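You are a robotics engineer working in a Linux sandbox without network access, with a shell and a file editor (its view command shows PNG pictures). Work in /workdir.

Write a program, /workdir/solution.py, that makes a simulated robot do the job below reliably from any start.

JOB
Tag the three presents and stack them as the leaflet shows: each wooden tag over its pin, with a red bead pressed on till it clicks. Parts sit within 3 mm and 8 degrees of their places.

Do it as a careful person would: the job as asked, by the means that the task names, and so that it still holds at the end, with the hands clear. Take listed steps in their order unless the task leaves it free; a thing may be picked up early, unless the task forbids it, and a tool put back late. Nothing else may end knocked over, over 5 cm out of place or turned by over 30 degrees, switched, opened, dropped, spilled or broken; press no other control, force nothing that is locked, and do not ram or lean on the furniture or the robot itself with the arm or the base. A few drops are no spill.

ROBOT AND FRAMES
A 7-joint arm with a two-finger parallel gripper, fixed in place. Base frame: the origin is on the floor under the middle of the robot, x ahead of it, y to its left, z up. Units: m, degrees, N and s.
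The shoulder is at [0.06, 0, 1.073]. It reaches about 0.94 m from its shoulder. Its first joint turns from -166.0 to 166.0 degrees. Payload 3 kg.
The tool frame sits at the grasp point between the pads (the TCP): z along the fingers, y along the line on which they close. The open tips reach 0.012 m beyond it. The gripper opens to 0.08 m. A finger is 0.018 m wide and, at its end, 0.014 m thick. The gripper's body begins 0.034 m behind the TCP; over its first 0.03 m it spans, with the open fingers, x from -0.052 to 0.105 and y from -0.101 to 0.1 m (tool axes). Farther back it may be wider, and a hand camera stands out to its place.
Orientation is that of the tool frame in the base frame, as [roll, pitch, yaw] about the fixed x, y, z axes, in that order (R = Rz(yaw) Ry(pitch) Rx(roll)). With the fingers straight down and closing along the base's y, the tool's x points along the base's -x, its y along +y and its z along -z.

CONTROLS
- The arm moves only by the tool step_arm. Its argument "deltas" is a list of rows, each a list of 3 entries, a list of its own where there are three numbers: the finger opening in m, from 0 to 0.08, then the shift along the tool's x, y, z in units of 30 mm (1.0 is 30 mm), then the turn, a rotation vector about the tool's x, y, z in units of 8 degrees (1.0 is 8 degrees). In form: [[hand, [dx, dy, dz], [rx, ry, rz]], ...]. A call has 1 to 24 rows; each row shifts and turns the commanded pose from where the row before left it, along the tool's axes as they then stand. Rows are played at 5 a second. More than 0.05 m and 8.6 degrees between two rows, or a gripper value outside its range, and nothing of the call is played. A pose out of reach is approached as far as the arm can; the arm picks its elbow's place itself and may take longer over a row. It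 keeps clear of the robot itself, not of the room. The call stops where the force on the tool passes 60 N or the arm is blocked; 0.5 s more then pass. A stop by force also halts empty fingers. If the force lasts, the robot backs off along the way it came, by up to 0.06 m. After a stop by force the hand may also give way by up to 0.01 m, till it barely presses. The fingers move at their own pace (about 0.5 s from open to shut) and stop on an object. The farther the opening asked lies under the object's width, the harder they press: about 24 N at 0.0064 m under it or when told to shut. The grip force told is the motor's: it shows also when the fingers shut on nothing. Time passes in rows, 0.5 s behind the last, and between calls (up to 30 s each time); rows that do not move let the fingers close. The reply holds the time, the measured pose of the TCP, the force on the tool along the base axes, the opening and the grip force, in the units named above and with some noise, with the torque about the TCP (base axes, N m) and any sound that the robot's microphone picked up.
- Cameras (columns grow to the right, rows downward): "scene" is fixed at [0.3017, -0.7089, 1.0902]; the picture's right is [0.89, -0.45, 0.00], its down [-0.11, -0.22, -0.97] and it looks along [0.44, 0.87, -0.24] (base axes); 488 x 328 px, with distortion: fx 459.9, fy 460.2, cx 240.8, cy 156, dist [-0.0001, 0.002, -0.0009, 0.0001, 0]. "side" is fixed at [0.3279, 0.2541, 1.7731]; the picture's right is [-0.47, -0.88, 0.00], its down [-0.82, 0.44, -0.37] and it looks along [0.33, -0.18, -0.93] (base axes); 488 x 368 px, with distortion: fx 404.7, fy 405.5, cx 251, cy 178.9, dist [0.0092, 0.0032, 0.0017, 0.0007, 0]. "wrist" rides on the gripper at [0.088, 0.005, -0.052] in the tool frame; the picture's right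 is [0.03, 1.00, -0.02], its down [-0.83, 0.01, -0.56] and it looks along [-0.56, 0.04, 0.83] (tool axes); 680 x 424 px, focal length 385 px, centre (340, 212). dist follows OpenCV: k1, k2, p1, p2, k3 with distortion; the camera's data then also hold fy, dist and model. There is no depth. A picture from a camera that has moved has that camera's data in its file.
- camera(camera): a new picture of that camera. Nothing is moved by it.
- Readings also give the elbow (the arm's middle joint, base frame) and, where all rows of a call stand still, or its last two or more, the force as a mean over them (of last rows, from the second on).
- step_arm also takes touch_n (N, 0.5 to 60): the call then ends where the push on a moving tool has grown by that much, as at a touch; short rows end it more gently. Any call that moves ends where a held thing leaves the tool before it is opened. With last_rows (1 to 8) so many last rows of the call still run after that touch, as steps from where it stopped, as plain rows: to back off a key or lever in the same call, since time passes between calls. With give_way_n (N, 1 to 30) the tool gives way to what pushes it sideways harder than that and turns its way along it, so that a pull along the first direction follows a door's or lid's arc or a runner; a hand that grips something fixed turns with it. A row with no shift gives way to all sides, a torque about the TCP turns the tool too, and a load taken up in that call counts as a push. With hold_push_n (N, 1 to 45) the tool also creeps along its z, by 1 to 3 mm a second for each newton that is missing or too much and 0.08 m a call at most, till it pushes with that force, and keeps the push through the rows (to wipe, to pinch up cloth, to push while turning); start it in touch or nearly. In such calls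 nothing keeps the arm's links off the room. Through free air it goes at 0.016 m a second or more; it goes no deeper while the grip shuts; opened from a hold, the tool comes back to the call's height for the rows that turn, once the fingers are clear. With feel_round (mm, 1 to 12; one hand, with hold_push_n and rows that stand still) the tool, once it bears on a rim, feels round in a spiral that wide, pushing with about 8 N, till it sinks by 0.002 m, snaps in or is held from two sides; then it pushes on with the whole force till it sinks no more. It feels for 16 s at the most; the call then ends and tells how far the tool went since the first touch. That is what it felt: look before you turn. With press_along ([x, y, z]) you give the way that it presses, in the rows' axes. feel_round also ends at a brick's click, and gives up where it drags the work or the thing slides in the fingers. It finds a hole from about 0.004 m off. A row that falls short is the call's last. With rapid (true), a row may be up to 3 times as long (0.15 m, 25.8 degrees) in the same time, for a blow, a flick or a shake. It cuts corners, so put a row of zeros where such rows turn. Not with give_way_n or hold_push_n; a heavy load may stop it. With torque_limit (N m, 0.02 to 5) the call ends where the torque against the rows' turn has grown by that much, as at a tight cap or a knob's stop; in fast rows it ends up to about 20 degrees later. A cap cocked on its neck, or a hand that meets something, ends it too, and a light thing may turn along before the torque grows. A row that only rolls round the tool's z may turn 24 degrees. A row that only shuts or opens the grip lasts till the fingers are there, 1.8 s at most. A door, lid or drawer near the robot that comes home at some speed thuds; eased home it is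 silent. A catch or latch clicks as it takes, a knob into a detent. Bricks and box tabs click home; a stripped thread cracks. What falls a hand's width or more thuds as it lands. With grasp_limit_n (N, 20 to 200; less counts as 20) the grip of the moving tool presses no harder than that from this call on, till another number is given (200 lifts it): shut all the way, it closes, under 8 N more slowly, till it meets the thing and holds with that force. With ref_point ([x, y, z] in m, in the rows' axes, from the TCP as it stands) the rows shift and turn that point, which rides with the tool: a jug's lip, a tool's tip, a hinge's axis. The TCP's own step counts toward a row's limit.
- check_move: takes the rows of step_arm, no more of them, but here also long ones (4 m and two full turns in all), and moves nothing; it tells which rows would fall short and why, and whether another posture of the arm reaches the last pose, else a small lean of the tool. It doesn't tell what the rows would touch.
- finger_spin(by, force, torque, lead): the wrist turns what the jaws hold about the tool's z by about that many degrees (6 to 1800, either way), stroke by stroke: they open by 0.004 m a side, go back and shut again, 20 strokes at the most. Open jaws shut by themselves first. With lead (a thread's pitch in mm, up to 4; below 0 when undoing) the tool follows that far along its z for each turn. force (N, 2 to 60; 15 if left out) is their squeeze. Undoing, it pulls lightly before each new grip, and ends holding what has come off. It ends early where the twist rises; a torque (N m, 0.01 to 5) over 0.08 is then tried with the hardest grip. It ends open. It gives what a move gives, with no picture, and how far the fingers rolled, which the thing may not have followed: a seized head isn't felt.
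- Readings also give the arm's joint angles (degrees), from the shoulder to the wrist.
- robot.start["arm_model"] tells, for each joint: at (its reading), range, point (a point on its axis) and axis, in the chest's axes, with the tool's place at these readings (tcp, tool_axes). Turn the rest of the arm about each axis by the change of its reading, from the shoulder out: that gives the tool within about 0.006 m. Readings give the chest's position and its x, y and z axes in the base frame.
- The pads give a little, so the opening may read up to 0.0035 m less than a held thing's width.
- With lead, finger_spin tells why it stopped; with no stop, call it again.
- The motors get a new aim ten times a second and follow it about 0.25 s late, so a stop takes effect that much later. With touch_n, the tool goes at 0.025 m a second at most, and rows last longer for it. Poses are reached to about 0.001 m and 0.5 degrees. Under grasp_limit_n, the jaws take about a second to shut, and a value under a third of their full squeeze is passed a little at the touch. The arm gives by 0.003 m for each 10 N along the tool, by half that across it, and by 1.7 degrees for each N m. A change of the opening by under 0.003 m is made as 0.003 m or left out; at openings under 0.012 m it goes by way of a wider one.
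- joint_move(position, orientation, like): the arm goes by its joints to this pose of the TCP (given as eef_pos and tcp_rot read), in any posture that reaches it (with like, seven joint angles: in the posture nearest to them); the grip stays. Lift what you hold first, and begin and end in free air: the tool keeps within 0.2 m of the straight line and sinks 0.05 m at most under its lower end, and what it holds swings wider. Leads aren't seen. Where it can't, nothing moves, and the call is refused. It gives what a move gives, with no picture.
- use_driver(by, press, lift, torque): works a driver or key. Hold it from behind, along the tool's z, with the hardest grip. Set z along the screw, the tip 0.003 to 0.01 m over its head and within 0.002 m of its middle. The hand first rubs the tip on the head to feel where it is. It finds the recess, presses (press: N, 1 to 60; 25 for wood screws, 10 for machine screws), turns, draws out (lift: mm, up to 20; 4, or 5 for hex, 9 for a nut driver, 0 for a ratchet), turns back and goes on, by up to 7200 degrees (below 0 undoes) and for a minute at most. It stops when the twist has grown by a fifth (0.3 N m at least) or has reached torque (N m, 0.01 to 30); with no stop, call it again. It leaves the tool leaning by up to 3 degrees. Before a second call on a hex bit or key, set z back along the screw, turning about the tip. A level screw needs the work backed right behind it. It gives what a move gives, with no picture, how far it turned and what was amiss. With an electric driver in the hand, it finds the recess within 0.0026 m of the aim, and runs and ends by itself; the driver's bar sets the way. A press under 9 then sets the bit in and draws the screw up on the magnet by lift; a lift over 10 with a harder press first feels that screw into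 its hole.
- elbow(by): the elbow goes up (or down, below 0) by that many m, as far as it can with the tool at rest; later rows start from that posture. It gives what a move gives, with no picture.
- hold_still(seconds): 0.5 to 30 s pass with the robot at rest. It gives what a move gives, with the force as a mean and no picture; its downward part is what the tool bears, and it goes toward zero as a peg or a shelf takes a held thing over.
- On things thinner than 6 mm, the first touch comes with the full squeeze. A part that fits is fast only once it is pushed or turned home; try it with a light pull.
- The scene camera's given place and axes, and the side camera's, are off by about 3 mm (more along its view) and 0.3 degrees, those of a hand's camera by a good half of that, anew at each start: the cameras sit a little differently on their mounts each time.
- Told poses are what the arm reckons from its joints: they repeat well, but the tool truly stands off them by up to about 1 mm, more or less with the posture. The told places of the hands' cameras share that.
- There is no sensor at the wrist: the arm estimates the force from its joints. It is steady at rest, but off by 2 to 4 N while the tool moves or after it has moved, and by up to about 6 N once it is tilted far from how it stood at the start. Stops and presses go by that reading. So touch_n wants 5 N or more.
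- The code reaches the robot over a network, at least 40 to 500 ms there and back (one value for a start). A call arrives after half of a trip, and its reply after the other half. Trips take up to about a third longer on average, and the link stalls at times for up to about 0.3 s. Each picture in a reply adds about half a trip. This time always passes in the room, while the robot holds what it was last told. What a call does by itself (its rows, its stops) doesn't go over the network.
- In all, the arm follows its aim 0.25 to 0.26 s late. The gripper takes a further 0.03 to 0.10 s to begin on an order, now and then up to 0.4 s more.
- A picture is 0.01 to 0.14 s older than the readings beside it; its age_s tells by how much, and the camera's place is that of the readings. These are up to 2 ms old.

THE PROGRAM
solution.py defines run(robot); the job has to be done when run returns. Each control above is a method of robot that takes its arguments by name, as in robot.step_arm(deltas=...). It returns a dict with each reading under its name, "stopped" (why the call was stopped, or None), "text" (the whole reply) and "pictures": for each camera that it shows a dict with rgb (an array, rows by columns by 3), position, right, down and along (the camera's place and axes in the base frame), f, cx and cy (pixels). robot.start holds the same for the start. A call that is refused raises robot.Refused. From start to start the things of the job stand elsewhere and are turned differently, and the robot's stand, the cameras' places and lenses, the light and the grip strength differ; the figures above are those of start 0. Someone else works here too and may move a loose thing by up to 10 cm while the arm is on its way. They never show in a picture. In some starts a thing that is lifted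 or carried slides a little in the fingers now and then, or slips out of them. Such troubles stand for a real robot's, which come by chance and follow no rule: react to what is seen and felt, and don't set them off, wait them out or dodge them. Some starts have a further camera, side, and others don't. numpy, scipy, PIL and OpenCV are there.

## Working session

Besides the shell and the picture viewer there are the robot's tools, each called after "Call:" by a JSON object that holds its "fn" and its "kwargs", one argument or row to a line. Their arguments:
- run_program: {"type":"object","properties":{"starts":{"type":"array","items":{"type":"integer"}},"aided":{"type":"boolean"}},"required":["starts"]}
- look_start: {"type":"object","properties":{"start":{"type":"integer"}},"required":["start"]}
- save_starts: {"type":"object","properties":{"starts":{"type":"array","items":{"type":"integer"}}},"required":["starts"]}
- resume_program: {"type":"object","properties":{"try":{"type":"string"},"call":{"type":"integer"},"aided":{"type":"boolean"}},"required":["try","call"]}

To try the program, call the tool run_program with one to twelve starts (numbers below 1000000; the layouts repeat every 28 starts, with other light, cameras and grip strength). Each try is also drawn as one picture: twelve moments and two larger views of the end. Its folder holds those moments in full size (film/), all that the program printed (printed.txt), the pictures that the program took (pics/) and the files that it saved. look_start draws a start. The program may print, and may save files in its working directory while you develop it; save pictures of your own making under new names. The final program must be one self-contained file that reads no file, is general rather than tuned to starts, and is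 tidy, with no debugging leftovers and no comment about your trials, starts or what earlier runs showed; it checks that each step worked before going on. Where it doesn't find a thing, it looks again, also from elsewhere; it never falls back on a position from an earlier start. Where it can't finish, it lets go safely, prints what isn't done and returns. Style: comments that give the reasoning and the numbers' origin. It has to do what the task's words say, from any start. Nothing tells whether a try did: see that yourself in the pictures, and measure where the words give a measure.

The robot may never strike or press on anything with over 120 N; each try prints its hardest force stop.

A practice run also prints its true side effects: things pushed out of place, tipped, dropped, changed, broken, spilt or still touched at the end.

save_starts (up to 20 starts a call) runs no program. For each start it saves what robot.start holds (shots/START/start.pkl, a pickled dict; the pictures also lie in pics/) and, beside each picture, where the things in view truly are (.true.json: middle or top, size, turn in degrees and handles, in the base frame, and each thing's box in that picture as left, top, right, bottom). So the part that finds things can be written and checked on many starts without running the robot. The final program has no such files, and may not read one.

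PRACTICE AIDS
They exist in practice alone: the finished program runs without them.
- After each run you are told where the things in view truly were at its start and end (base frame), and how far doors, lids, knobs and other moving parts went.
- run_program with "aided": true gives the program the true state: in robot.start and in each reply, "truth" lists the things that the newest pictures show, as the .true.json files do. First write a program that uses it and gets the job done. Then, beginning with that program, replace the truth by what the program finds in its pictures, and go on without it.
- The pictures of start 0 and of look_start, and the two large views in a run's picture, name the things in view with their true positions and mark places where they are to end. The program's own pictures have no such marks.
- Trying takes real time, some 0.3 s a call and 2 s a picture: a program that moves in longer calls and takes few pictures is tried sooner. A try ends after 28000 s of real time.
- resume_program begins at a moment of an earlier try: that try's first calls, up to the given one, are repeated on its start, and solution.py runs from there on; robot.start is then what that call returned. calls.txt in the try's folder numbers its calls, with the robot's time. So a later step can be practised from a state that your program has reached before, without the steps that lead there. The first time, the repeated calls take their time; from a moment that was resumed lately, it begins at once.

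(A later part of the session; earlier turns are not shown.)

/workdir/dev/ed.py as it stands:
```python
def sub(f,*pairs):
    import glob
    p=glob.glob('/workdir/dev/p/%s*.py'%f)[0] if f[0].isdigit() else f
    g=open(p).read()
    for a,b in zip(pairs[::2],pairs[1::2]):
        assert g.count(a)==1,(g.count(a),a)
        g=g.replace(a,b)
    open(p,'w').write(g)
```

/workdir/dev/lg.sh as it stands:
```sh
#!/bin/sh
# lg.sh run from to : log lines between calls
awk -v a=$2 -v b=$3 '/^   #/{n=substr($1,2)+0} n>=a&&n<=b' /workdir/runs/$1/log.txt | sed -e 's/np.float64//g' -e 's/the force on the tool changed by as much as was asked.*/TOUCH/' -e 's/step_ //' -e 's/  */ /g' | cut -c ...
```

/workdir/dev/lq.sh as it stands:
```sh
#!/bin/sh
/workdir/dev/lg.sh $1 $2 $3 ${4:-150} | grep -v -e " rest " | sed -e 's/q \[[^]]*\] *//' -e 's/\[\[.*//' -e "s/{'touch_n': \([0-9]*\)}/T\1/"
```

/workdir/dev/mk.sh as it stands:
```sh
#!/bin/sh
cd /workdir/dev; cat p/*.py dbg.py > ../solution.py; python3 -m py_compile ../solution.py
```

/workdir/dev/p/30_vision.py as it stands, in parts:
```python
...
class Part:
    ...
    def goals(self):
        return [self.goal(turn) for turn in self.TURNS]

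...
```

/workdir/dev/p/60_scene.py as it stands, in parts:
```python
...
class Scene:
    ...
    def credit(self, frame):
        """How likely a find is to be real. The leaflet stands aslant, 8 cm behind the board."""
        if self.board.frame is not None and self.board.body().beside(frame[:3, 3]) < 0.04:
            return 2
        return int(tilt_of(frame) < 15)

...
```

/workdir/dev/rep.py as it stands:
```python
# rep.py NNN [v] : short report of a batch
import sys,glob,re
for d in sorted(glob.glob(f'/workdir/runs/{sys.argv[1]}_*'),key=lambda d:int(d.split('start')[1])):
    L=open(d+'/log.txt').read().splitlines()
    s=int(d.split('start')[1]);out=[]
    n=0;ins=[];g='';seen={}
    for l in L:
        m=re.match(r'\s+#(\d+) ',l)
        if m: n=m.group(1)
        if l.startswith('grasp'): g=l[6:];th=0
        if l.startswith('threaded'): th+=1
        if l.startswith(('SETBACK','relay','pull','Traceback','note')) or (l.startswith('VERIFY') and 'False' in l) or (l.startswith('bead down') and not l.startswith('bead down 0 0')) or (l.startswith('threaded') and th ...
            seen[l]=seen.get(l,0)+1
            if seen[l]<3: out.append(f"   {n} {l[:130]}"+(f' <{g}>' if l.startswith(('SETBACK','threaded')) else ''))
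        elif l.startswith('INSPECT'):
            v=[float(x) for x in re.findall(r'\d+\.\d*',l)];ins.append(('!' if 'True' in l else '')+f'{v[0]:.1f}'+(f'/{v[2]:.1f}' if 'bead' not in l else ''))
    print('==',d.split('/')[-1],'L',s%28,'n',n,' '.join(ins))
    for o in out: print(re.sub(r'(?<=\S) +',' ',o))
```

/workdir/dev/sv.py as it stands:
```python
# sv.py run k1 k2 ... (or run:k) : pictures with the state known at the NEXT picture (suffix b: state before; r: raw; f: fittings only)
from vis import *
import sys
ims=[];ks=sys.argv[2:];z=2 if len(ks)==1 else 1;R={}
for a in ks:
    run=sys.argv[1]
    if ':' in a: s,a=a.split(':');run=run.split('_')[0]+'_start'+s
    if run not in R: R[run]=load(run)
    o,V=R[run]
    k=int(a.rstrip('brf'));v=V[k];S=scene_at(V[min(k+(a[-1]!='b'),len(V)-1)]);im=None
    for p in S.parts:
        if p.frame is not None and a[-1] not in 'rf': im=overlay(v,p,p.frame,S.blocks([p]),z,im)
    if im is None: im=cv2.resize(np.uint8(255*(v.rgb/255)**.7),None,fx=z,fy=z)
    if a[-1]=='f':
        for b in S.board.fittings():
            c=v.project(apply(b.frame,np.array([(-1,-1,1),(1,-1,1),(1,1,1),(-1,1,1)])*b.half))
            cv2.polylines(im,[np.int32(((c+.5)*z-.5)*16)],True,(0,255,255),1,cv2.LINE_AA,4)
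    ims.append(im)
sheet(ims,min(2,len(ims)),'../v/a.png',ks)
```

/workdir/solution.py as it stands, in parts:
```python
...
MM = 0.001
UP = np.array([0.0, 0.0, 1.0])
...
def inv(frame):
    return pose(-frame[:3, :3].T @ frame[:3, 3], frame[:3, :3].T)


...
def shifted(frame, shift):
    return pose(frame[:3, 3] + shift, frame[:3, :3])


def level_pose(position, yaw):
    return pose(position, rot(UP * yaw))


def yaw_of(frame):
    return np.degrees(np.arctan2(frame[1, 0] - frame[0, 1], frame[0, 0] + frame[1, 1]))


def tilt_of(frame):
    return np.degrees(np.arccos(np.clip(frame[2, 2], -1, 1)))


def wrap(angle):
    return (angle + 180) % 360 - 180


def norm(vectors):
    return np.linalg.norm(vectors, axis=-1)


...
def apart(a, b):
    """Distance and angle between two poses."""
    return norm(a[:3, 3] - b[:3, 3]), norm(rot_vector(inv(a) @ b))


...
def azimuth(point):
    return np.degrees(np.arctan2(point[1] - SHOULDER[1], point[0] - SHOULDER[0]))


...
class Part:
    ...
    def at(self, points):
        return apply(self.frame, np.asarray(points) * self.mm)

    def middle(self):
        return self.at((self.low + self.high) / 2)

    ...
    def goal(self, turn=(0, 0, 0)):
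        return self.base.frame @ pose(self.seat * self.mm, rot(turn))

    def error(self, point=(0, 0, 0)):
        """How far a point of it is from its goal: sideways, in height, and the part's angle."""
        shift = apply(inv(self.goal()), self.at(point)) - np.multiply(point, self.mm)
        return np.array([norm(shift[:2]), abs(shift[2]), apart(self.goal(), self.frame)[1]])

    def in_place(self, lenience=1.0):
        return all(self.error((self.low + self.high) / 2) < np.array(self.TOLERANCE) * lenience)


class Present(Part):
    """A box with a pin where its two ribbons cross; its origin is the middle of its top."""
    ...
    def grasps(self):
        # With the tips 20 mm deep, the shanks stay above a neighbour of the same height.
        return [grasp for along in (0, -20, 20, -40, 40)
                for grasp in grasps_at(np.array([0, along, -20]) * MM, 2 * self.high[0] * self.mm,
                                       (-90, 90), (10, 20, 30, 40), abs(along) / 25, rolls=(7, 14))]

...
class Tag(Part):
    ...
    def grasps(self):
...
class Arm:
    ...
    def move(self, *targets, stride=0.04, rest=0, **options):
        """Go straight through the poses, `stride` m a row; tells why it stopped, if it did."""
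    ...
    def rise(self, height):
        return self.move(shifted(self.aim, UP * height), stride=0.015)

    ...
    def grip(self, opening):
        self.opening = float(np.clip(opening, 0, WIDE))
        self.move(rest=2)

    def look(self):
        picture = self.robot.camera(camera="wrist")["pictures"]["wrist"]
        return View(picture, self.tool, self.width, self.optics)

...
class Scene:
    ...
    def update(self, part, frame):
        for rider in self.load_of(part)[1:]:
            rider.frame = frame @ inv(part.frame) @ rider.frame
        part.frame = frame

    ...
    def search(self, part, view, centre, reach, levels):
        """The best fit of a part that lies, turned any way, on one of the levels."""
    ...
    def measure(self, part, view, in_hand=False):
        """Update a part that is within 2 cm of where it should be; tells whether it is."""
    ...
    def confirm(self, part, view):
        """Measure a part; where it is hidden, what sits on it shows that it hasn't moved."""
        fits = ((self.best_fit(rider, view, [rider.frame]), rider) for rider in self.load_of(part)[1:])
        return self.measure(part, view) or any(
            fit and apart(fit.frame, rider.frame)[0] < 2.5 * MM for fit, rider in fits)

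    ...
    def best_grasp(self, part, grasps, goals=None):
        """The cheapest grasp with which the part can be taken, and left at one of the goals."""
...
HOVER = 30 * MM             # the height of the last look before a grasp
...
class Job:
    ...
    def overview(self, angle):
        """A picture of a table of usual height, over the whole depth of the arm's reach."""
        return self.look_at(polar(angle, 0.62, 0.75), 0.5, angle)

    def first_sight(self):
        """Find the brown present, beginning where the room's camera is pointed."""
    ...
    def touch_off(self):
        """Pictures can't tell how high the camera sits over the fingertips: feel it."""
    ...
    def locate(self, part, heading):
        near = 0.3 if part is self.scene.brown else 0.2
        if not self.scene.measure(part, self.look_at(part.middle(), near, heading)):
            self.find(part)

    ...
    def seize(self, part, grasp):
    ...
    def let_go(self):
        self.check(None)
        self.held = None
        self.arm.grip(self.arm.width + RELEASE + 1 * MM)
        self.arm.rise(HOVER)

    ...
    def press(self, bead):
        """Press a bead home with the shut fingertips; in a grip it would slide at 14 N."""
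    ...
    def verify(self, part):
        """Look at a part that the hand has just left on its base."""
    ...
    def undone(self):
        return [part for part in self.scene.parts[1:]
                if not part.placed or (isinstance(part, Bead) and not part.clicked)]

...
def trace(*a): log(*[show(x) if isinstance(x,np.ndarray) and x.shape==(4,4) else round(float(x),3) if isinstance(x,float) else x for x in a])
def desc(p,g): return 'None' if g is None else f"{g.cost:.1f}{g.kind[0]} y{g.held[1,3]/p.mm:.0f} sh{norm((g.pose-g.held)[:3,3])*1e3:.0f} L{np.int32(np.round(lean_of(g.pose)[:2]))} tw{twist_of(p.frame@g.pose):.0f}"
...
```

View /workdir/v/a.png

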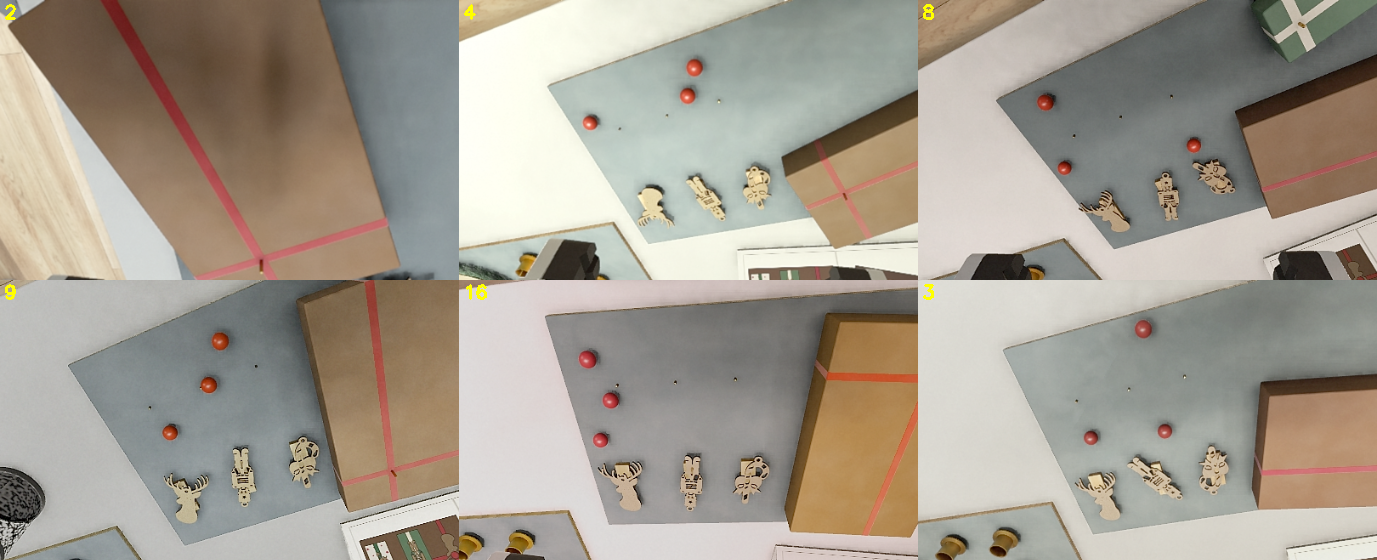

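```bash
cd /workdir/dev; cat > e12.py <<'EOF'
from ed import sub
sub('70',
'''        scene, brown, board = self.scene, self.scene.brown, self.scene.board
        views = [self.first_sight()]
        top = brown.frame[:3, 3]
''','''        views = [self.first_sight()]
        top = self.scene.brown.frame[:3, 3]
''',
'''        self.touch_off()

        plane = level_pose(brown.at(-UP * Present.HEIGHT), angle - 90)
''','''        self.touch_off()
        self.take_stock(views)

    def take_stock(self, views):
        """Find the board in some overviews, and then all that lies about on it."""
        scene, brown, board = self.scene, self.scene.brown, self.scene.board
        plane = level_pose(brown.at(-UP * Present.HEIGHT), azimuth(brown.middle()) - 90)
''',
'''        for part in scene.parts[1:]:
            fits = [scene.search(part, view, spot, 0.27, [board.frame[2, 3]])
                    for spot, view in sightings]
            if any(fits):
                part.frame = max(filter(None, fits), key=lambda fit: fit.evidence).frame
''','''        for part in self.undone():
            fits = [scene.search(part, view, spot, 0.27, [board.frame[2, 3]])
                    for spot, view in sightings]
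            if any(fits) and not part.placed:
                part.frame = max(filter(None, fits),
                                 key=lambda fit: (scene.credit(fit.frame), fit.evidence)).frame
''',
'if fit and fit.count > 250:','if fit and fit.count > 250 and tilt_of(fit.frame) < 10:',
'''        for _ in range(4):
            wanted = scene''','''        home = scene.board.frame
        for _ in range(6):
            wanted = scene''',
'''            if grasp is None or norm(pull) < 8 * MM:
                return
            self.seize(brown, grasp)
            start = arm.tool
            arm.move(shifted(arm.aim, pull), stride=5 * MM, touch_n=15)
            scene.update(brown, shifted(brown.frame, (arm.tool - start)[:3, 3]))
            arm.grip(grasp.opening)
            arm.rise(HOVER)
            self.locate(brown, azimuth(brown.middle()))
''','''            if grasp is None or norm(pull) < 8 * MM or apart(home, scene.board.frame)[0] > 0.015:
                return
            # The board lies loose and may come along. So the hand takes most of the weight off
            # it, and goes 35 mm at most before the next look.
            self.seize(brown, grasp)
            start = arm.tool
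            arm.rise(4 * MM)
            arm.move(shifted(arm.aim, pull / np.ceil(norm(pull) / 0.0351)), stride=5 * MM, touch_n=15)
            arm.rise(-4 * MM)
            scene.update(brown, shifted(brown.frame, (arm.tool - start)[:3, 3] * (1, 1, 0)))
            arm.grip(grasp.opening)
            arm.rise(HOVER)
            angle = azimuth(brown.middle())
            self.locate(brown, angle)
            self.take_stock([self.overview(angle + side) for side in (-20, 20)])
''',
'''            goals = [part.goal(turn) for turn in part.TURNS]
            grasp = scene.best_grasp(part, part.grasps(), goals)
''','''            grasp = scene.best_grasp(part, part.grasps(), part.goals())
''',
'''            grasp = scene.best_grasp(part, part.grasps(), goals)
            trace("grasp", part.name, desc(part, grasp))
''','''            grasp = scene.best_grasp(part, part.grasps(), part.goals())
            trace("grasp", part.name, desc(part, grasp))
            if grasp and isinstance(part, Tag) and all(part.error()[:2] < 2.5 * MM):
                return self.swivel(part, grasp)
''',
'''    def thread_bead(self):''','''    def swivel(self, tag, grasp):
        """Turn a tag that is on its pin without lifting it, since a bead may hold it there."""
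        self.seize(tag, grasp)
        turn, hold = wrap(yaw_of(tag.goal()) - yaw_of(tag.frame)), inv(tag.frame) @ self.arm.tool
        frames = [tag.frame @ level_pose((0, 0, 0), angle)
                  for angle in np.linspace(0, turn, 3 + int(abs(turn) / 4))]
        self.arm.move(*[frame @ hold for frame in frames], touch_n=8)
        tag.frame = self.arm.tool @ inv(hold)
        self.let_go()

    def thread_bead(self):''',
'''        part.placed = False
        part.placed = (self.scene.confirm(part.base, view) and self.scene.measure(part, view)
                       and part.in_place())
''','''        part.placed = False
        part.placed = (self.scene.confirm(part.base, view) and self.scene.measure(part, view)
                       and part.in_place())
''',
'''                part.clicked = self.arm.clicks > clicks
            self.verify(part)
        if isinstance(part, Bead) and not part.clicked:
            self.press(part)
            self.verify(part)
            if not part.clicked:
                raise''','''                part.clicked |= self.arm.clicks > clicks
            self.verify(part)
        if isinstance(part, Bead) and not part.clicked:
            self.press(part)
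            if not part.clicked:
                self.verify(part)
                raise''',
'''        bead.clicked = arm.clicks > clicks
''','''        if arm.clicks > clicks:
            bead.clicked, bead.frame = True, bead.goal()
''',
'''        unseen = [scene.brown] + [part for part in scene.parts if part.placed]
''','''        unseen = scene.presents + scene.tags        # a bead that has clicked is fast
''',
'''        for part in scene.parts[1:]:
            trace("INSPECT"''','''        for part in scene.parts[1:6]:
            trace("INSPECT"''',
'yaw_of(bead.goal(turn))) for turn in bead.TURNS]','yaw_of(goal)) for goal in bead.goals()]')
EOF
python3 e12.py; ./mk.sh; python3 -m pyflakes ../solution.py 2>&1 | head
```

```text
python3.13: No module named pyflakes
```

Call:
{"fn": "run_program", "kwargs": {
  "starts": [3,5,9,10,16,20],
  "aided": true
}}

```text
start 3: the program ran to its end; ended at 601 s after 303 calls; force stops 0; side effects: none; picture: runs/018_start3/film.png
truly, at the start (base frame, m): big brown present middle [0.665, 0.41, 0.774], turned -67.0 degrees; slim green present middle [0.532, 0.588, 0.774], turned 132.0 degrees; starry present middle [0.403, 0.7, 0.771], turned -81.0 degrees; reindeer tag middle [0.849, 0.156, 0.756], turned 127.0 degrees; nutcracker tag middle [0.797, 0.212, 0.756], turned -24.0 degrees; candy cane tag middle [0.762, 0.271, 0.756], turned -66.0 degrees; red bead middle [0.634, 0.145, 0.755], turned 141.0 degrees; red bead middle [0.768, 0.121, 0.755], turned -157.0 degrees; red bead middle [0.731, 0.199, 0.755], turned 18.0 degrees; tagging board middle [0.627, 0.384, 0.747], turned -58.0 degrees
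truly, at the end (base frame, m): big brown present middle [0.632, 0.466, 0.774], turned -58.0 degrees; slim green present middle [0.633, 0.463, 0.816], turned -59.0 degrees; starry present middle [0.677, 0.393, 0.816], turned -58.0 degrees; reindeer tag middle [0.598, 0.529, 0.791], turned -59.0 degrees; nutcracker tag middle [0.637, 0.465, 0.833], turned -59.0 degrees; candy cane tag middle [0.681, 0.396, 0.833], turned -58.0 degrees; red bead middle [0.608, 0.537, 0.801], turned 35.0 degrees; red bead middle [0.707, 0.412, 0.843], turned -111.0 degrees; red bead middle [0.668, 0.484, 0.843], turned 33.0 degrees; tagging board middle [0.625, 0.39, 0.747], turned -58.0 degrees; tagging leaflet middle [0.821, 0.657, 0.871], turned -56.0 degrees
Done: the presents are stacked and tagged, and all three beads have clicked.
t 601.1 calls 303 pics 70 cpu 58

start 5: the program ran to its end; ended at 378 s after 236 calls; force stops 0; side effects: none; picture: runs/018_start5/film.png
truly, at the start (base frame, m): big brown present middle [0.447, 0.506, 0.78], turned 20.0 degrees; slim green present middle [0.243, 0.844, 0.771], turned -37.0 degrees; starry present middle [0.381, 0.704, 0.78], turned 180.0 degrees; reindeer tag middle [0.752, 0.305, 0.762], turned -58.0 degrees; nutcracker tag middle [0.7, 0.361, 0.762], turned 137.0 degrees; candy cane tag middle [0.653, 0.412, 0.762], turned -74.0 degrees; red bead middle [0.684, 0.258, 0.761], turned 12.0 degrees; red bead middle [0.554, 0.292, 0.761], turned 90.0 degrees; red bead middle [0.711, 0.223, 0.761], turned -76.0 degrees; succulent middle [0.759, 0.025, 0.797], turned -51.0 degrees
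truly, at the end (base frame, m): big brown present middle [0.447, 0.506, 0.78], turned 20.0 degrees; slim green present middle [0.449, 0.508, 0.821], turned 20.0 degrees; starry present middle [0.526, 0.535, 0.821], turned 20.0 degrees; reindeer tag middle [0.38, 0.486, 0.796], turned 20.0 degrees; nutcracker tag middle [0.447, 0.511, 0.838], turned 20.0 degrees; candy cane tag middle [0.525, 0.537, 0.838], turned 20.0 degrees; red bead middle [0.515, 0.567, 0.847], turned 36.0 degrees; red bead middle [0.374, 0.498, 0.806], turned 81.0 degrees; red bead middle [0.435, 0.546, 0.847], turned 65.0 degrees; tagging board middle [0.496, 0.494, 0.753], turned -46.0 degrees; tagging leaflet middle [0.739, 0.696, 0.877], turned -36.0 degrees
Done: the presents are stacked and tagged, and all three beads have clicked.
t 378.1 calls 236 pics 52 cpu 31

start 9: the program ran to its end; ended at 464 s after 261 calls; force stops 0; side effects: none; picture: runs/018_start9/film.png
truly, at the start (base frame, m): big brown present middle [0.687, -0.264, 0.781], turned 169.0 degrees; slim green present middle [0.686, -0.061, 0.781], turned -94.0 degrees; starry present middle [0.742, 0.125, 0.781], turned 74.0 degrees; reindeer tag middle [0.695, -0.52, 0.763], turned 59.0 degrees; nutcracker tag middle [0.703, -0.447, 0.763], turned -116.0 degrees; candy cane tag middle [0.721, -0.375, 0.763], turned 69.0 degrees; red bead middle [0.555, -0.388, 0.762], turned -126.0 degrees; red bead middle [0.61, -0.486, 0.762], turned -123.0 degrees; red bead middle [0.586, -0.421, 0.762], turned -163.0 degrees
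truly, at the end (base frame, m): big brown present middle [0.66, -0.225, 0.781], turned -179.0 degrees; slim green present middle [0.658, -0.225, 0.823], turned -179.0 degrees; starry present middle [0.576, -0.227, 0.823], turned -179.0 degrees; reindeer tag middle [0.732, -0.228, 0.798], turned -179.0 degrees; nutcracker tag middle [0.658, -0.229, 0.84], turned -179.0 degrees; candy cane tag middle [0.577, -0.231, 0.84], turned -179.0 degrees; red bead middle [0.658, -0.266, 0.849], turned 159.0 degrees; red bead middle [0.577, -0.262, 0.849], turned -57.0 degrees; red bead middle [0.733, -0.24, 0.807], turned -80.0 degrees; tagging board middle [0.687, -0.205, 0.754], turned -99.0 degrees; tagging leaflet middle [0.973, -0.181, 0.879], turned -99.0 degrees
Done: the presents are stacked and tagged, and all three beads have clicked.
t 463.4 calls 261 pics 64 cpu 45

start 10: the program ran to its end; ended at 694 s after 286 calls; force stops 0; side effects: none; picture: runs/018_start10/film.png
truly, at the start (base frame, m): big brown present middle [0.476, 0.52, 0.78], turned -105.0 degrees; slim green present middle [0.248, 0.655, 0.78], turned 166.0 degrees; starry present middle [0.25, 0.786, 0.78], turned -40.0 degrees; reindeer tag middle [0.723, 0.293, 0.761], turned -75.0 degrees; nutcracker tag middle [0.671, 0.354, 0.761], turned 151.0 degrees; candy cane tag middle [0.624, 0.407, 0.761], turned -82.0 degrees; red bead middle [0.642, 0.227, 0.759], turned 35.0 degrees; red bead middle [0.497, 0.302, 0.759], turned -10.0 degrees; red bead middle [0.621, 0.173, 0.759], turned 159.0 degrees
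truly, at the end (base frame, m): big brown present middle [0.476, 0.52, 0.78], turned -105.0 degrees; slim green present middle [0.475, 0.517, 0.824], turned -105.0 degrees; starry present middle [0.453, 0.434, 0.824], turned -105.0 degrees; reindeer tag middle [0.499, 0.591, 0.797], turned -105.0 degrees; nutcracker tag middle [0.479, 0.516, 0.842], turned -105.0 degrees; candy cane tag middle [0.559, 0.429, 0.753], turned -157.0 degrees; red bead middle [0.642, 0.227, 0.759], turned 35.0 degrees; red bead middle [0.497, 0.302, 0.759], turned -10.0 degrees; red bead middle [0.621, 0.173, 0.759], turned 159.0 degrees; brass candle cup middle [0.897, 0.199, 0.768], turned -49.0 degrees; brass candle cup middle [0.953, 0.248, 0.768], turned -49.0 degrees; brass candle cup middle [0.955, 0.131, 0.768], turned -49.0 degrees
Trying again: the candy cane tag slipped out of the fingers.
Trying again: the candy cane tag is nowhere to be seen.
Trying again: the candy cane tag is nowhere to be seen.
Trying again: the candy cane tag is nowhere to be seen.
Trying again: the candy cane tag is nowhere to be seen.
Giving up: the candy cane tag is nowhere to be seen.
Not done: the candy cane tag on the starry present.
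Not done: the red bead on the brown present.
Not done: the red bead on the green present.
Not done: the red bead on the starry present.
t 693.5 calls 286 pics 99 cpu 160

start 16: the program ran to its end; ended at 609 s after 361 calls; force stops 0; side effects: none; picture: runs/018_start16/film.png
truly, at the start (base frame, m): big brown present middle [0.539, 0.458, 0.773], turned 31.0 degrees; slim green present middle [0.347, 0.68, 0.773], turned -61.0 degrees; starry present middle [0.319, 0.764, 0.773], turned -68.0 degrees; reindeer tag middle [0.76, 0.263, 0.754], turned 132.0 degrees; nutcracker tag middle [0.71, 0.33, 0.754], turned -61.0 degrees; candy cane tag middle [0.663, 0.388, 0.754], turned 111.0 degrees; red bead middle [0.633, 0.159, 0.753], turned 43.0 degrees; red bead middle [0.661, 0.197, 0.753], turned -46.0 degrees; red bead middle [0.715, 0.207, 0.753], turned -151.0 degrees; tagging board middle [0.516, 0.489, 0.744], turned -54.0 degrees
truly, at the end (base frame, m): big brown present middle [0.442, 0.537, 0.773], turned 2.0 degrees; slim green present middle [0.445, 0.536, 0.817], turned 2.0 degrees; starry present middle [0.53, 0.539, 0.817], turned 2.0 degrees; reindeer tag middle [0.367, 0.539, 0.79], turned 1.0 degrees; nutcracker tag middle [0.445, 0.54, 0.834], turned 2.0 degrees; candy cane tag middle [0.529, 0.543, 0.834], turned 2.0 degrees; red bead middle [0.529, 0.576, 0.844], turned 138.0 degrees; red bead middle [0.365, 0.552, 0.8], turned -50.0 degrees; red bead middle [0.444, 0.579, 0.844], turned -23.0 degrees; tagging board middle [0.513, 0.495, 0.744], turned -54.0 degrees; tagging leaflet middle [0.73, 0.73, 0.869], turned -61.0 degrees
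Trying again: the candy cane tag can't be gripped where it lies.
Trying again: the candy cane tag slipped out of the fingers.
Done: the presents are stacked and tagged, and all three beads have clicked.
t 608.7 calls 361 pics 89 cpu 85

start 20: the program ran to its end; ended at 690 s after 365 calls; force stops 0; side effects: none; picture: runs/018_start20/film.png
truly, at the start (base frame, m): big brown present middle [0.643, 0.505, 0.779], turned -83.0 degrees; slim green present middle [0.437, 0.816, 0.776], turned -135.0 degrees; starry present middle [0.396, 0.682, 0.779], turned 91.0 degrees; reindeer tag middle [0.823, 0.229, 0.761], turned -44.0 degrees; nutcracker tag middle [0.774, 0.298, 0.761], turned -39.0 degrees; candy cane tag middle [0.731, 0.348, 0.761], turned -48.0 degrees; red bead middle [0.734, 0.121, 0.759], turned -41.0 degrees; red bead middle [0.74, 0.151, 0.759], turned -12.0 degrees; red bead middle [0.672, 0.208, 0.759], turned -19.0 degrees
truly, at the end (base frame, m): big brown present middle [0.576, 0.429, 0.779], turned -59.0 degrees; slim green present middle [0.577, 0.426, 0.821], turned -58.0 degrees; starry present middle [0.621, 0.357, 0.821], turned -59.0 degrees; reindeer tag middle [0.541, 0.493, 0.795], turned -59.0 degrees; nutcracker tag middle [0.581, 0.428, 0.838], turned -58.0 degrees; candy cane tag middle [0.624, 0.359, 0.838], turned -59.0 degrees; red bead middle [0.552, 0.5, 0.805], turned 118.0 degrees; red bead middle [0.651, 0.375, 0.847], turned -3.0 degrees; red bead middle [0.613, 0.448, 0.847], turned -10.0 degrees; tagging board middle [0.591, 0.452, 0.751], turned -54.0 degrees; tagging leaflet middle [0.887, 0.567, 0.876], turned -59.0 degrees
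Trying again: the red bead isn't seen in the fingers.
Done: the presents are stacked and tagged, and all three beads have clicked.
t 689.4 calls 365 pics 88 cpu 78
```

```bash
cd /workdir/dev; python3 rep.py 018; grep -n -e "candy" -e "SETBACK" -e " pic " ../runs/018_start10/log.txt | sed -n '/slipped/,$p' | cut -c1-170 | head -24
```

```text
== 018_start3 L 3 n 303 0.7/0.0 1.1/0.1 0.6/0.2 0.5/0.1 0.7/0.3
   65 pull [-56.57 56.57 0. ] 0.06 2446
   87 pull [-28.28 28.28 0. ] 0.024 2446
   109 pull [-10. 17.32 0. ] 0.005 2446
== 018_start5 L 5 n 236 0.8/0.2 0.4/0.2 0.5/0.1 0.3/0.3 0.5/0.0
== 018_start9 L 9 n 261 0.4/0.2 0.8/0.2 0.4/0.2 0.3/0.1 0.4/0.0
   63 pull [-30. 51.96 0. ] 0.032 2446
   85 pull [-7.76 28.98 0. ] 0.011 2446
== 018_start10 L 10 n 286 
   126 SETBACK the candy cane tag slipped out of the fingers <candy cane tag 3.0s y-12 sh2 L[-20 0] tw153>
   160 SETBACK the candy cane tag is nowhere to be seen <candy cane tag 3.0s y-12 sh2 L[-20 0] tw153>
   191 SETBACK the candy cane tag is nowhere to be seen <candy cane tag 3.0s y-12 sh2 L[-20 0] tw153>
== 018_start16 L 16 n 361 1.3/0.4 0.9/0.1 0.6/0.0 0.5/0.3 0.4/0.2
   63 pull [-57.5 99.59 0. ] 0.032 2446
   85 pull [-47.5 82.27 0. ] 0.029 2446
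   107 pull [-40. 69.28 0. ] 0.026 2446
   129 pull [-32.5 56.29 0. ] 0.019 2446
   198 SETBACK the candy cane tag can't be gripped where it lies <candy cane tag None>
   199 pull [-33.81 9.06 0. ] 0.006 2446
   233 SETBACK the candy cane tag slipped out of the fingers <candy cane tag 2.7s y-15 sh0 L[0 0] tw-13>
== 018_start20 L 20 n 365 0.6/0.5 1.2/0.2 0.5/0.0 0.4/0.1 0.2/0.0
   20 pull [-35.36 -35.36 0. ] 0.037 0
   41 pull [-17.68 -17.68 0. ] 0.012 0
   63 relay green present 12.4p y44 sh0 L[-12 43] tw180
   123 pull [-73.61 -42.5 0. ] 0.027 2446
   144 pull [-42.43 -42.43 0. ] 0.018 2446
   165 pull [-34.64 -20. 0. ] 0.007 2446
   324 SETBACK the red bead isn't seen in the fingers <red bead 0.3s y0 sh0 L[0 0] tw-51>
246:SETBACK the candy cane tag slipped out of the fingers
250:   #130 pic 33
251:      TRUTH candy cane tag (0.559, 0.429, 0.753) -157.0 180
252:candy cane tag fit 0.227 548.0 [538.1 425.4 860.7] yaw -97.7 tilt 3.0 True [[188, 179, 170], [192, 182, 175]]
253:candy cane tag fit 0.227 548.0 [538.1 425.4 860.7] yaw -97.7 tilt 3.0 True [[188, 179, 170], [192, 182, 175]]
255:   #132 pic 34
257:   #134 pic 35
260:   #137 pic 36
263:   #140 pic 37
265:   #142 pic 38
266:candy cane tag fit 0.785 548.0 [492.9 786.8 750.2] yaw 24.0 tilt 43.5 False [[144, 139, 140], [144, 139, 140]]
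268:   #144 pic 39
269:candy cane tag fit 1.0 548.0 [648.6 545.1 760.4] yaw -156.0 tilt 43.2 False [[167, 161, 163], [165, 160, 161]]
270:candy cane tag fit 1.0 548.0 [636.9 586.1 747.4] yaw 24.8 tilt 43.2 False [[164, 159, 161], [164, 159, 160]]
272:   #146 pic 40
274:   #148 pic 41
277:   #151 pic 42
279:   #153 pic 43
280:candy cane tag fit 0.823 537.0 [306.1 400.  760.6] yaw 5.6 tilt 54.4 True [[130, 112, 100], [132, 113, 101]]
283:   #156 pic 44
284:candy cane tag fit 0.19 548.0 [304.2 401.8 756.9] yaw 1.9 tilt 54.1 True [[190, 169, 149], [192, 171, 150]]
285:candy cane tag fit 0.19 548.0 [304.2 401.8 756.9] yaw 1.9 tilt 54.1 True [[190, 169, 149], [192, 171, 150]]
287:   #158 pic 45
289:   #160 pic 46
```

```bash
cd /workdir/dev; ./lq.sh 018_start20 316 327 | grep -v settle | cut -c1-170; ./lq.sh 018_start10 121 127 | grep -v settle | cut -c1-200;  ./lq.sh 018_start16 228 237 | grep -v settle | cut -c1-200
```

```text
 #316 609.8 n=21 [726.8 164.2 874.7] F [-0.4, 2.0, 1.5] w 79.9 
 #317 pic 79
 TRUTH slim green present (0.577, 0.426, 0.821) -58.0 0
 TRUTH nutcracker tag (0.581, 0.428, 0.838) -58.0 0
 TRUTH red bead (0.613, 0.448, 0.847) -10.0 0
red bead fit 0.781 60.0 [740.9 150. 757.4] yaw -158.0 tilt 0.0 True 
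red bead is 0.781 60.0 [740.2 150.5 758.6] yaw -158.0 tilt 0.0
grasp red bead 0.3s y0 sh0 L[0 0] tw-51
 #318 612.7 n=6 [740.7 149.6 795.6] F [0.3, 2.6, 1.7] w 37.0 
 #319 pic 80
red bead is 1.0 55.0 [740.6 150.3 758.6] yaw -158.0 tilt 0.0
 #320 614.8 n=4 [740.5 150.6 795.8] F [-0.4, 3.7, 1.7] w 37.0 
 #321 617.3 n=8 T8 [740.2 150.8 766.7] F [0.6, 3.0, 2.5] w 37.0 
 #322 618.7 n=2 [740.2 150.8 766.7] F [0.63, 2.93, 2.53] w 15.2 
 #323 619.9 n=2 [740.1 150.5 786.1] F [-0.5, 3.4, 1.2] w 15.2 
 #324 pic 81
 TRUTH red bead (0.74, 0.151, 0.779) -12.0 1
red bead fit 1.0 35.0 [740.4 150.4 778.4] yaw -158.4 tilt 0.4 False 
red bead fit 1.0 35.0 [740.4 150.4 778.4] yaw -158.4 tilt 0.4 False 
red bead fit 1.0 35.0 [740.4 150.4 778.4] yaw -158.4 tilt 0.4 False 
red bead fit 1.0 35.0 [740.4 150.4 778.4] yaw -158.4 tilt 0.4 False 
red bead fit 1.0 35.0 [740.4 150.4 778.4] yaw -158.4 tilt 0.4 False 
SETBACK the red bead isn't seen in the fingers
 #325 621.9 n=2 [740.3 150.9 806.8] F [-1.1, 1.9, 1.8] w 15.2 
 #326 623.9 n=3 [762. 179.5 792. ] F [-1.0, 2.3, 1.7] w 15.2 
 #327 625.7 n=2 T10 [761.6 179.4 777.5] F [0.3, 3.0, 1.9] w 15.2 
 #121 226.2 n=8 T8 [644.6 407.9 771. ] F [1.0, -0.8, 4.5] w 48.8 
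 #122 227.6 n=2 [644.3 408.1 771.5] F [1.31, -0.44, 2.35] w 27.2 
 #123 228.8 n=2 [644.2 407.5 791.1] F [1.8, -0.1, -0.3] w 27.2 
 #124 pic 32
 TRUTH candy cane tag (0.622, 0.408, 0.781) -79.0 0
candy cane tag is 0.992 418.0 [654.4 413.8 782. ] yaw -79.3 tilt 0.0
hold change [-0.7 -0.8 -0.8] yaw 2.2 tilt 0.2
 #125 231.8 n=8 [528.5 423.1 876.4] F [1.2, 1.8, 3.9] w 0.0 stopped in row 7: the held thing left the tool; the comman
 #126 233.2 n=2 [528.7 423.3 876.3] F [1.34, 1.79, 3.82] w 0.0 
SETBACK the candy cane tag slipped out of the fingers
 #127 234.4 n=2 [528.9 423.6 896.5] F [0.4, 1.1, 1.2] w 0.0 
 #228 412.9 n=2 [645.4 383.5 762.3] F [-0.37, -3.42, -0.58] w 27.0 
 #229 413.9 n=2 [644.4 385.4 782.1] F [-0.6, -1.5, -1.6] w 27.0 
 #230 pic 63
 TRUTH big brown present (0.442, 0.537, 0.773) 2.0 0
 TRUTH slim green present (0.445, 0.536, 0.817) 2.0 0
 TRUTH starry present (0.53, 0.539, 0.817) 2.0 0
 TRUTH reindeer tag (0.367, 0.539, 0.79) 1.0 0
 TRUTH nutcracker tag (0.445, 0.54, 0.834) 2.0 0
 TRUTH candy cane tag (0.663, 0.39, 0.774) 116.0 0
 TRUTH red bead (0.631, 0.166, 0.753) 43.0 0
 TRUTH red bead (0.66, 0.204, 0.753) -46.0 0
 TRUTH red bead (0.713, 0.214, 0.753) -151.0 0
candy cane tag is 0.968 277.0 [633.6 375.6 775.4] yaw 116.1 tilt 0.1
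hold change [-1.4 -1. -0.7] yaw 5.2 tilt 0.1
 #231 415.1 n=1 [644.2 384.9 809.2] F [-0.3, -0.2, -1.3] w 27.0 
 #232 418.0 n=24 [616.7 439.7 818.5] F [-1.0, -1.2, -1.3] w 0.0 stopped in row 12: the held thing left the tool; the co
 #233 419.0 n=2 [616.7 439.8 818.7] F [-1.0, -1.13, -1.1] w 0.0 
SETBACK the candy cane tag slipped out of the fingers
 #234 420.0 n=2 [616.4 439.7 839. ] F [0.4, -0.9, -1.7] w 0.0 
 #235 422.4 n=1 [615.8 439.4 868.4] F [-1.2, -0.1, -0.6] w 0.0 
 #236 424.6 n=6 [621.5 453.2 929.4] F [-0.98, 0.24, -0.62] w 79.5 
 #237 pic 64
 TRUTH candy cane tag (0.626, 0.448, 0.746) -179.0 0
candy cane tag fit 0.105 548.0 [624.8 421.7 821.9] yaw -165.5 tilt 2.4 True 
candy cane tag fit 0.105 548.0 [624.8 421.7 821.9] yaw -165.5 tilt 2.4 True 
candy cane tag fit 0.994 548.0 [626. 416. 747.7] yaw -178.9 tilt 0.5 True 
candy cane tag fit 0.994 548.0 [626. 416. 747.7] yaw -178.9 tilt 0.5 True 
candy cane tag fit 0.994 548.0 [626. 416. 747.7] yaw -178.9 tilt 0.5 True 
candy cane tag is 0.994 548.0 [626.1 415.9 747.8] yaw -178.9 tilt 0.0
grasp candy cane tag 5.3f y-15 sh0 L[0 0] tw54
```

```bash
cd /workdir/runs; grep -h "red bead fit" 018_*/log.txt | awk '{print $4,$5,$(NF-6),$(NF-5),$(NF-4),$(NF-3),$(NF-2),$(NF-1),$NF}' | sort -u | grep -e False | head -20; ls -d 0*_start* | awk -F_ '{print $1}' | uniq -c | tr '\n' ' '; grep -l "red bead.* [5-9][0-9]$" */log.txt 2>/dev/null| head; ls /workdir/dev
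```

```text
0.036 60.0 False [[84, 74, 70], [86, 77, 72]]
0.1 60.0 False [[88, 70, 67], [85, 77, 75]]
0.714 23.0 752.3] yaw -153.2 tilt 0.0 False None
0.714 25.0 750.3] yaw -153.2 tilt 0.0 False None
0.727 21.0 758.4] yaw -158.0 tilt 0.0 False None
0.731 60.0 False [[37, 35, 33], [33, 33, 30]]
0.733 31.0 False [[63, 64, 64], [88, 95, 97]]
0.733 33.0 False [[42, 53, 42], [133, 122, 123]]
0.737 34.0 False [[97, 65, 42], [240, 238, 225]]
0.737 34.0 False [[97, 65, 42], [242, 240, 225]]
0.737 40.0 False [[80, 56, 39], [242, 240, 228]]
0.75 35.0 False [[41, 52, 40], [131, 120, 121]]
0.75 46.0 False [[129, 106, 75], [193, 174, 153]]
0.769 24.0 False [[41, 26, 15], [86, 87, 90]]
0.778 13.0 758.6] yaw -121.9 tilt 0.0 False None
0.786 24.0 748.4] yaw -153.3 tilt 0.0 False None
0.786 52.0 False [[175, 163, 137], [104, 76, 49]]
0.794 60.0 False [[98, 82, 64], [163, 145, 142]]
0.8 14.0 758.7] yaw -121.9 tilt 0.0 False None
0.8 15.0 758.5] yaw -158.0 tilt 0.0 False None
      1 002       1 004       1 005       1 006       3 007       1 008       1 009       1 010       1 011      12 012       3 014      12 015       2 016      12 017       6 018 015_start17/log.txt
017_start9/log.txt
ba.py
ba2.py
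ba3.py
base0.py
base1.py
beads.pkl
cal007.pkl
cal012.pkl
dbg.py
dbg0.py
dims.py
e1.py
e10.py
e11.py
e12.py
e2.py
e3.py
e4.py
e5.py
e6.py
e7.py
e8.py
e9.py
ed.py
hand_set.py
inhand.pkl
inhand_gt.pkl
lay.py
leaf.py
lg.sh
lq.sh
mk.sh
mkbeads.py
mkset.py
offplan.py
old
op2.py
out.py
p
plan.py
q1.py
rep.py
slides.py
st.py
sv.py
t1.py
t10.py
t11.py
t12.py
t13.py
t14.py
t2.py
t3.py
t4.py
t5.py
t6.py
t7.py
t8.py
t9.py
tagims.pkl
tagmask.pkl
tags.py
tags2.py
tags3.py
tb.py
tb2.py
tt.py
tt2.py
tt3.py
tt4.py
util.py
vis.py
x1.py
z.py
```

```bash
cd /workdir/runs; grep -h "red bead fit 1.0 35" 018_start20/log.txt | head -1; grep -h "TRUTH red bead.* [1-9][0-9][0-9]*$" */log.txt | head; cd ../dev; python3 sv.py 018_start20 81r 80r 10:33r 10:34r; grep -B30 "TRUTH red bead.* [5-9][0-9]$" ../runs/015_start17/log.txt | grep " pic " | tail -3;  grep -B30 "TRUTH red bead.* [5-9][0-9]$" ../runs/017_start9/log.txt | grep " pic " | tail -3
```

```text
red bead fit 1.0 35.0 [740.4 150.4 778.4] yaw -158.4 tilt 0.4 False [[87, 44, 47], [81, 80, 81]]
      TRUTH red bead (0.63, 0.544, 0.792) 25.0 68
      TRUTH red bead (0.71, -0.248, 0.838) -44.0 33
      TRUTH red bead (0.706, -0.252, 0.807) -59.0 69
      TRUTH red bead (0.706, -0.252, 0.827) -59.0 69
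      TRUTH red bead (0.719, -0.244, 0.831) -72.0 78
      TRUTH red bead (0.717, -0.248, 0.807) -71.0 91
   #182 pic 47
   #184 pic 48
   #191 pic 49
   #209 pic 54
   #212 pic 55
   #252 pic 56
```

View /workdir/v/a.png

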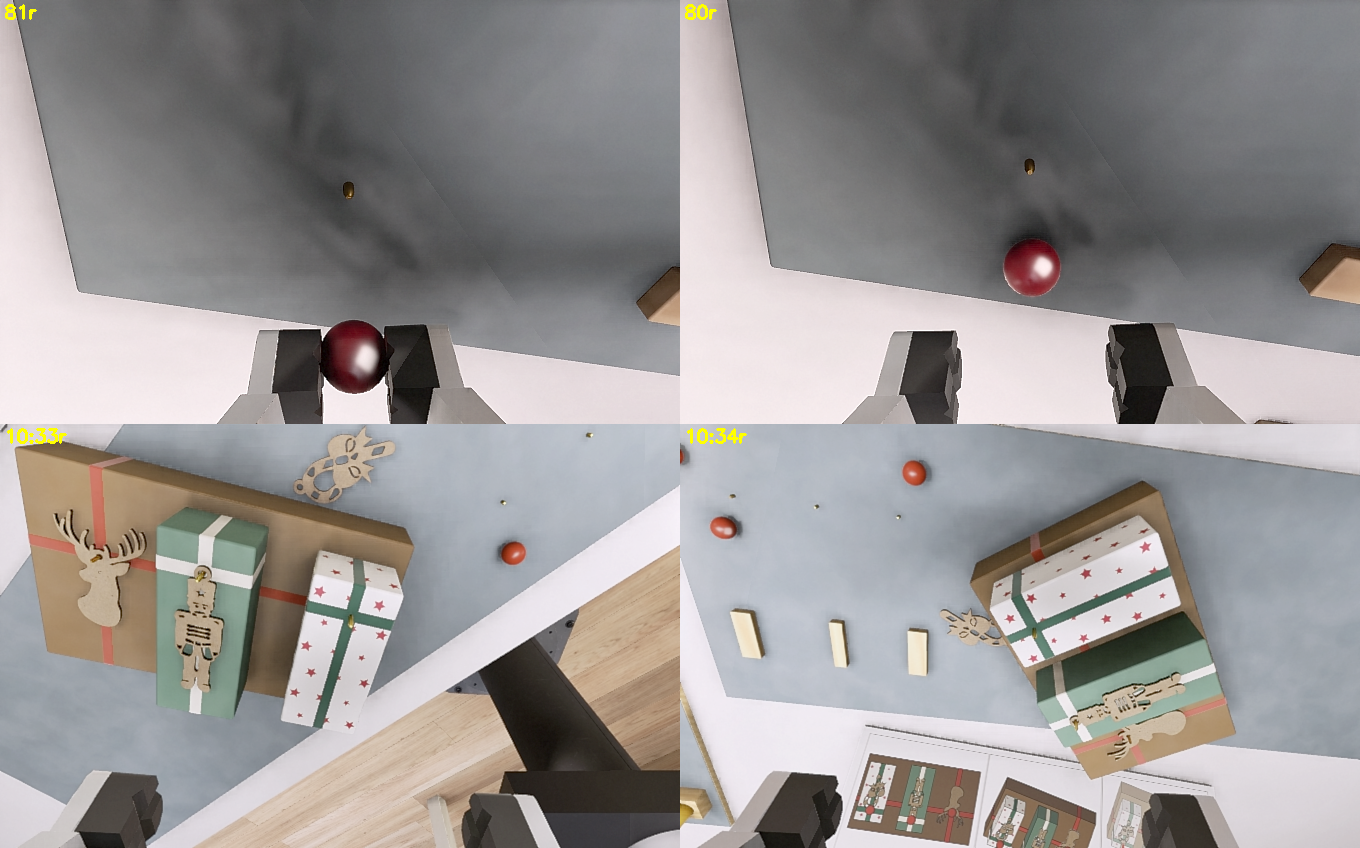

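```bash
cd /workdir/dev; python3 -c "
from ed import sub
sub('30','ball[0] > 2 * ball[1]','ball[0] > 1.65 * ball[1]')"; ./mk.sh
```

```text
(no output)
```

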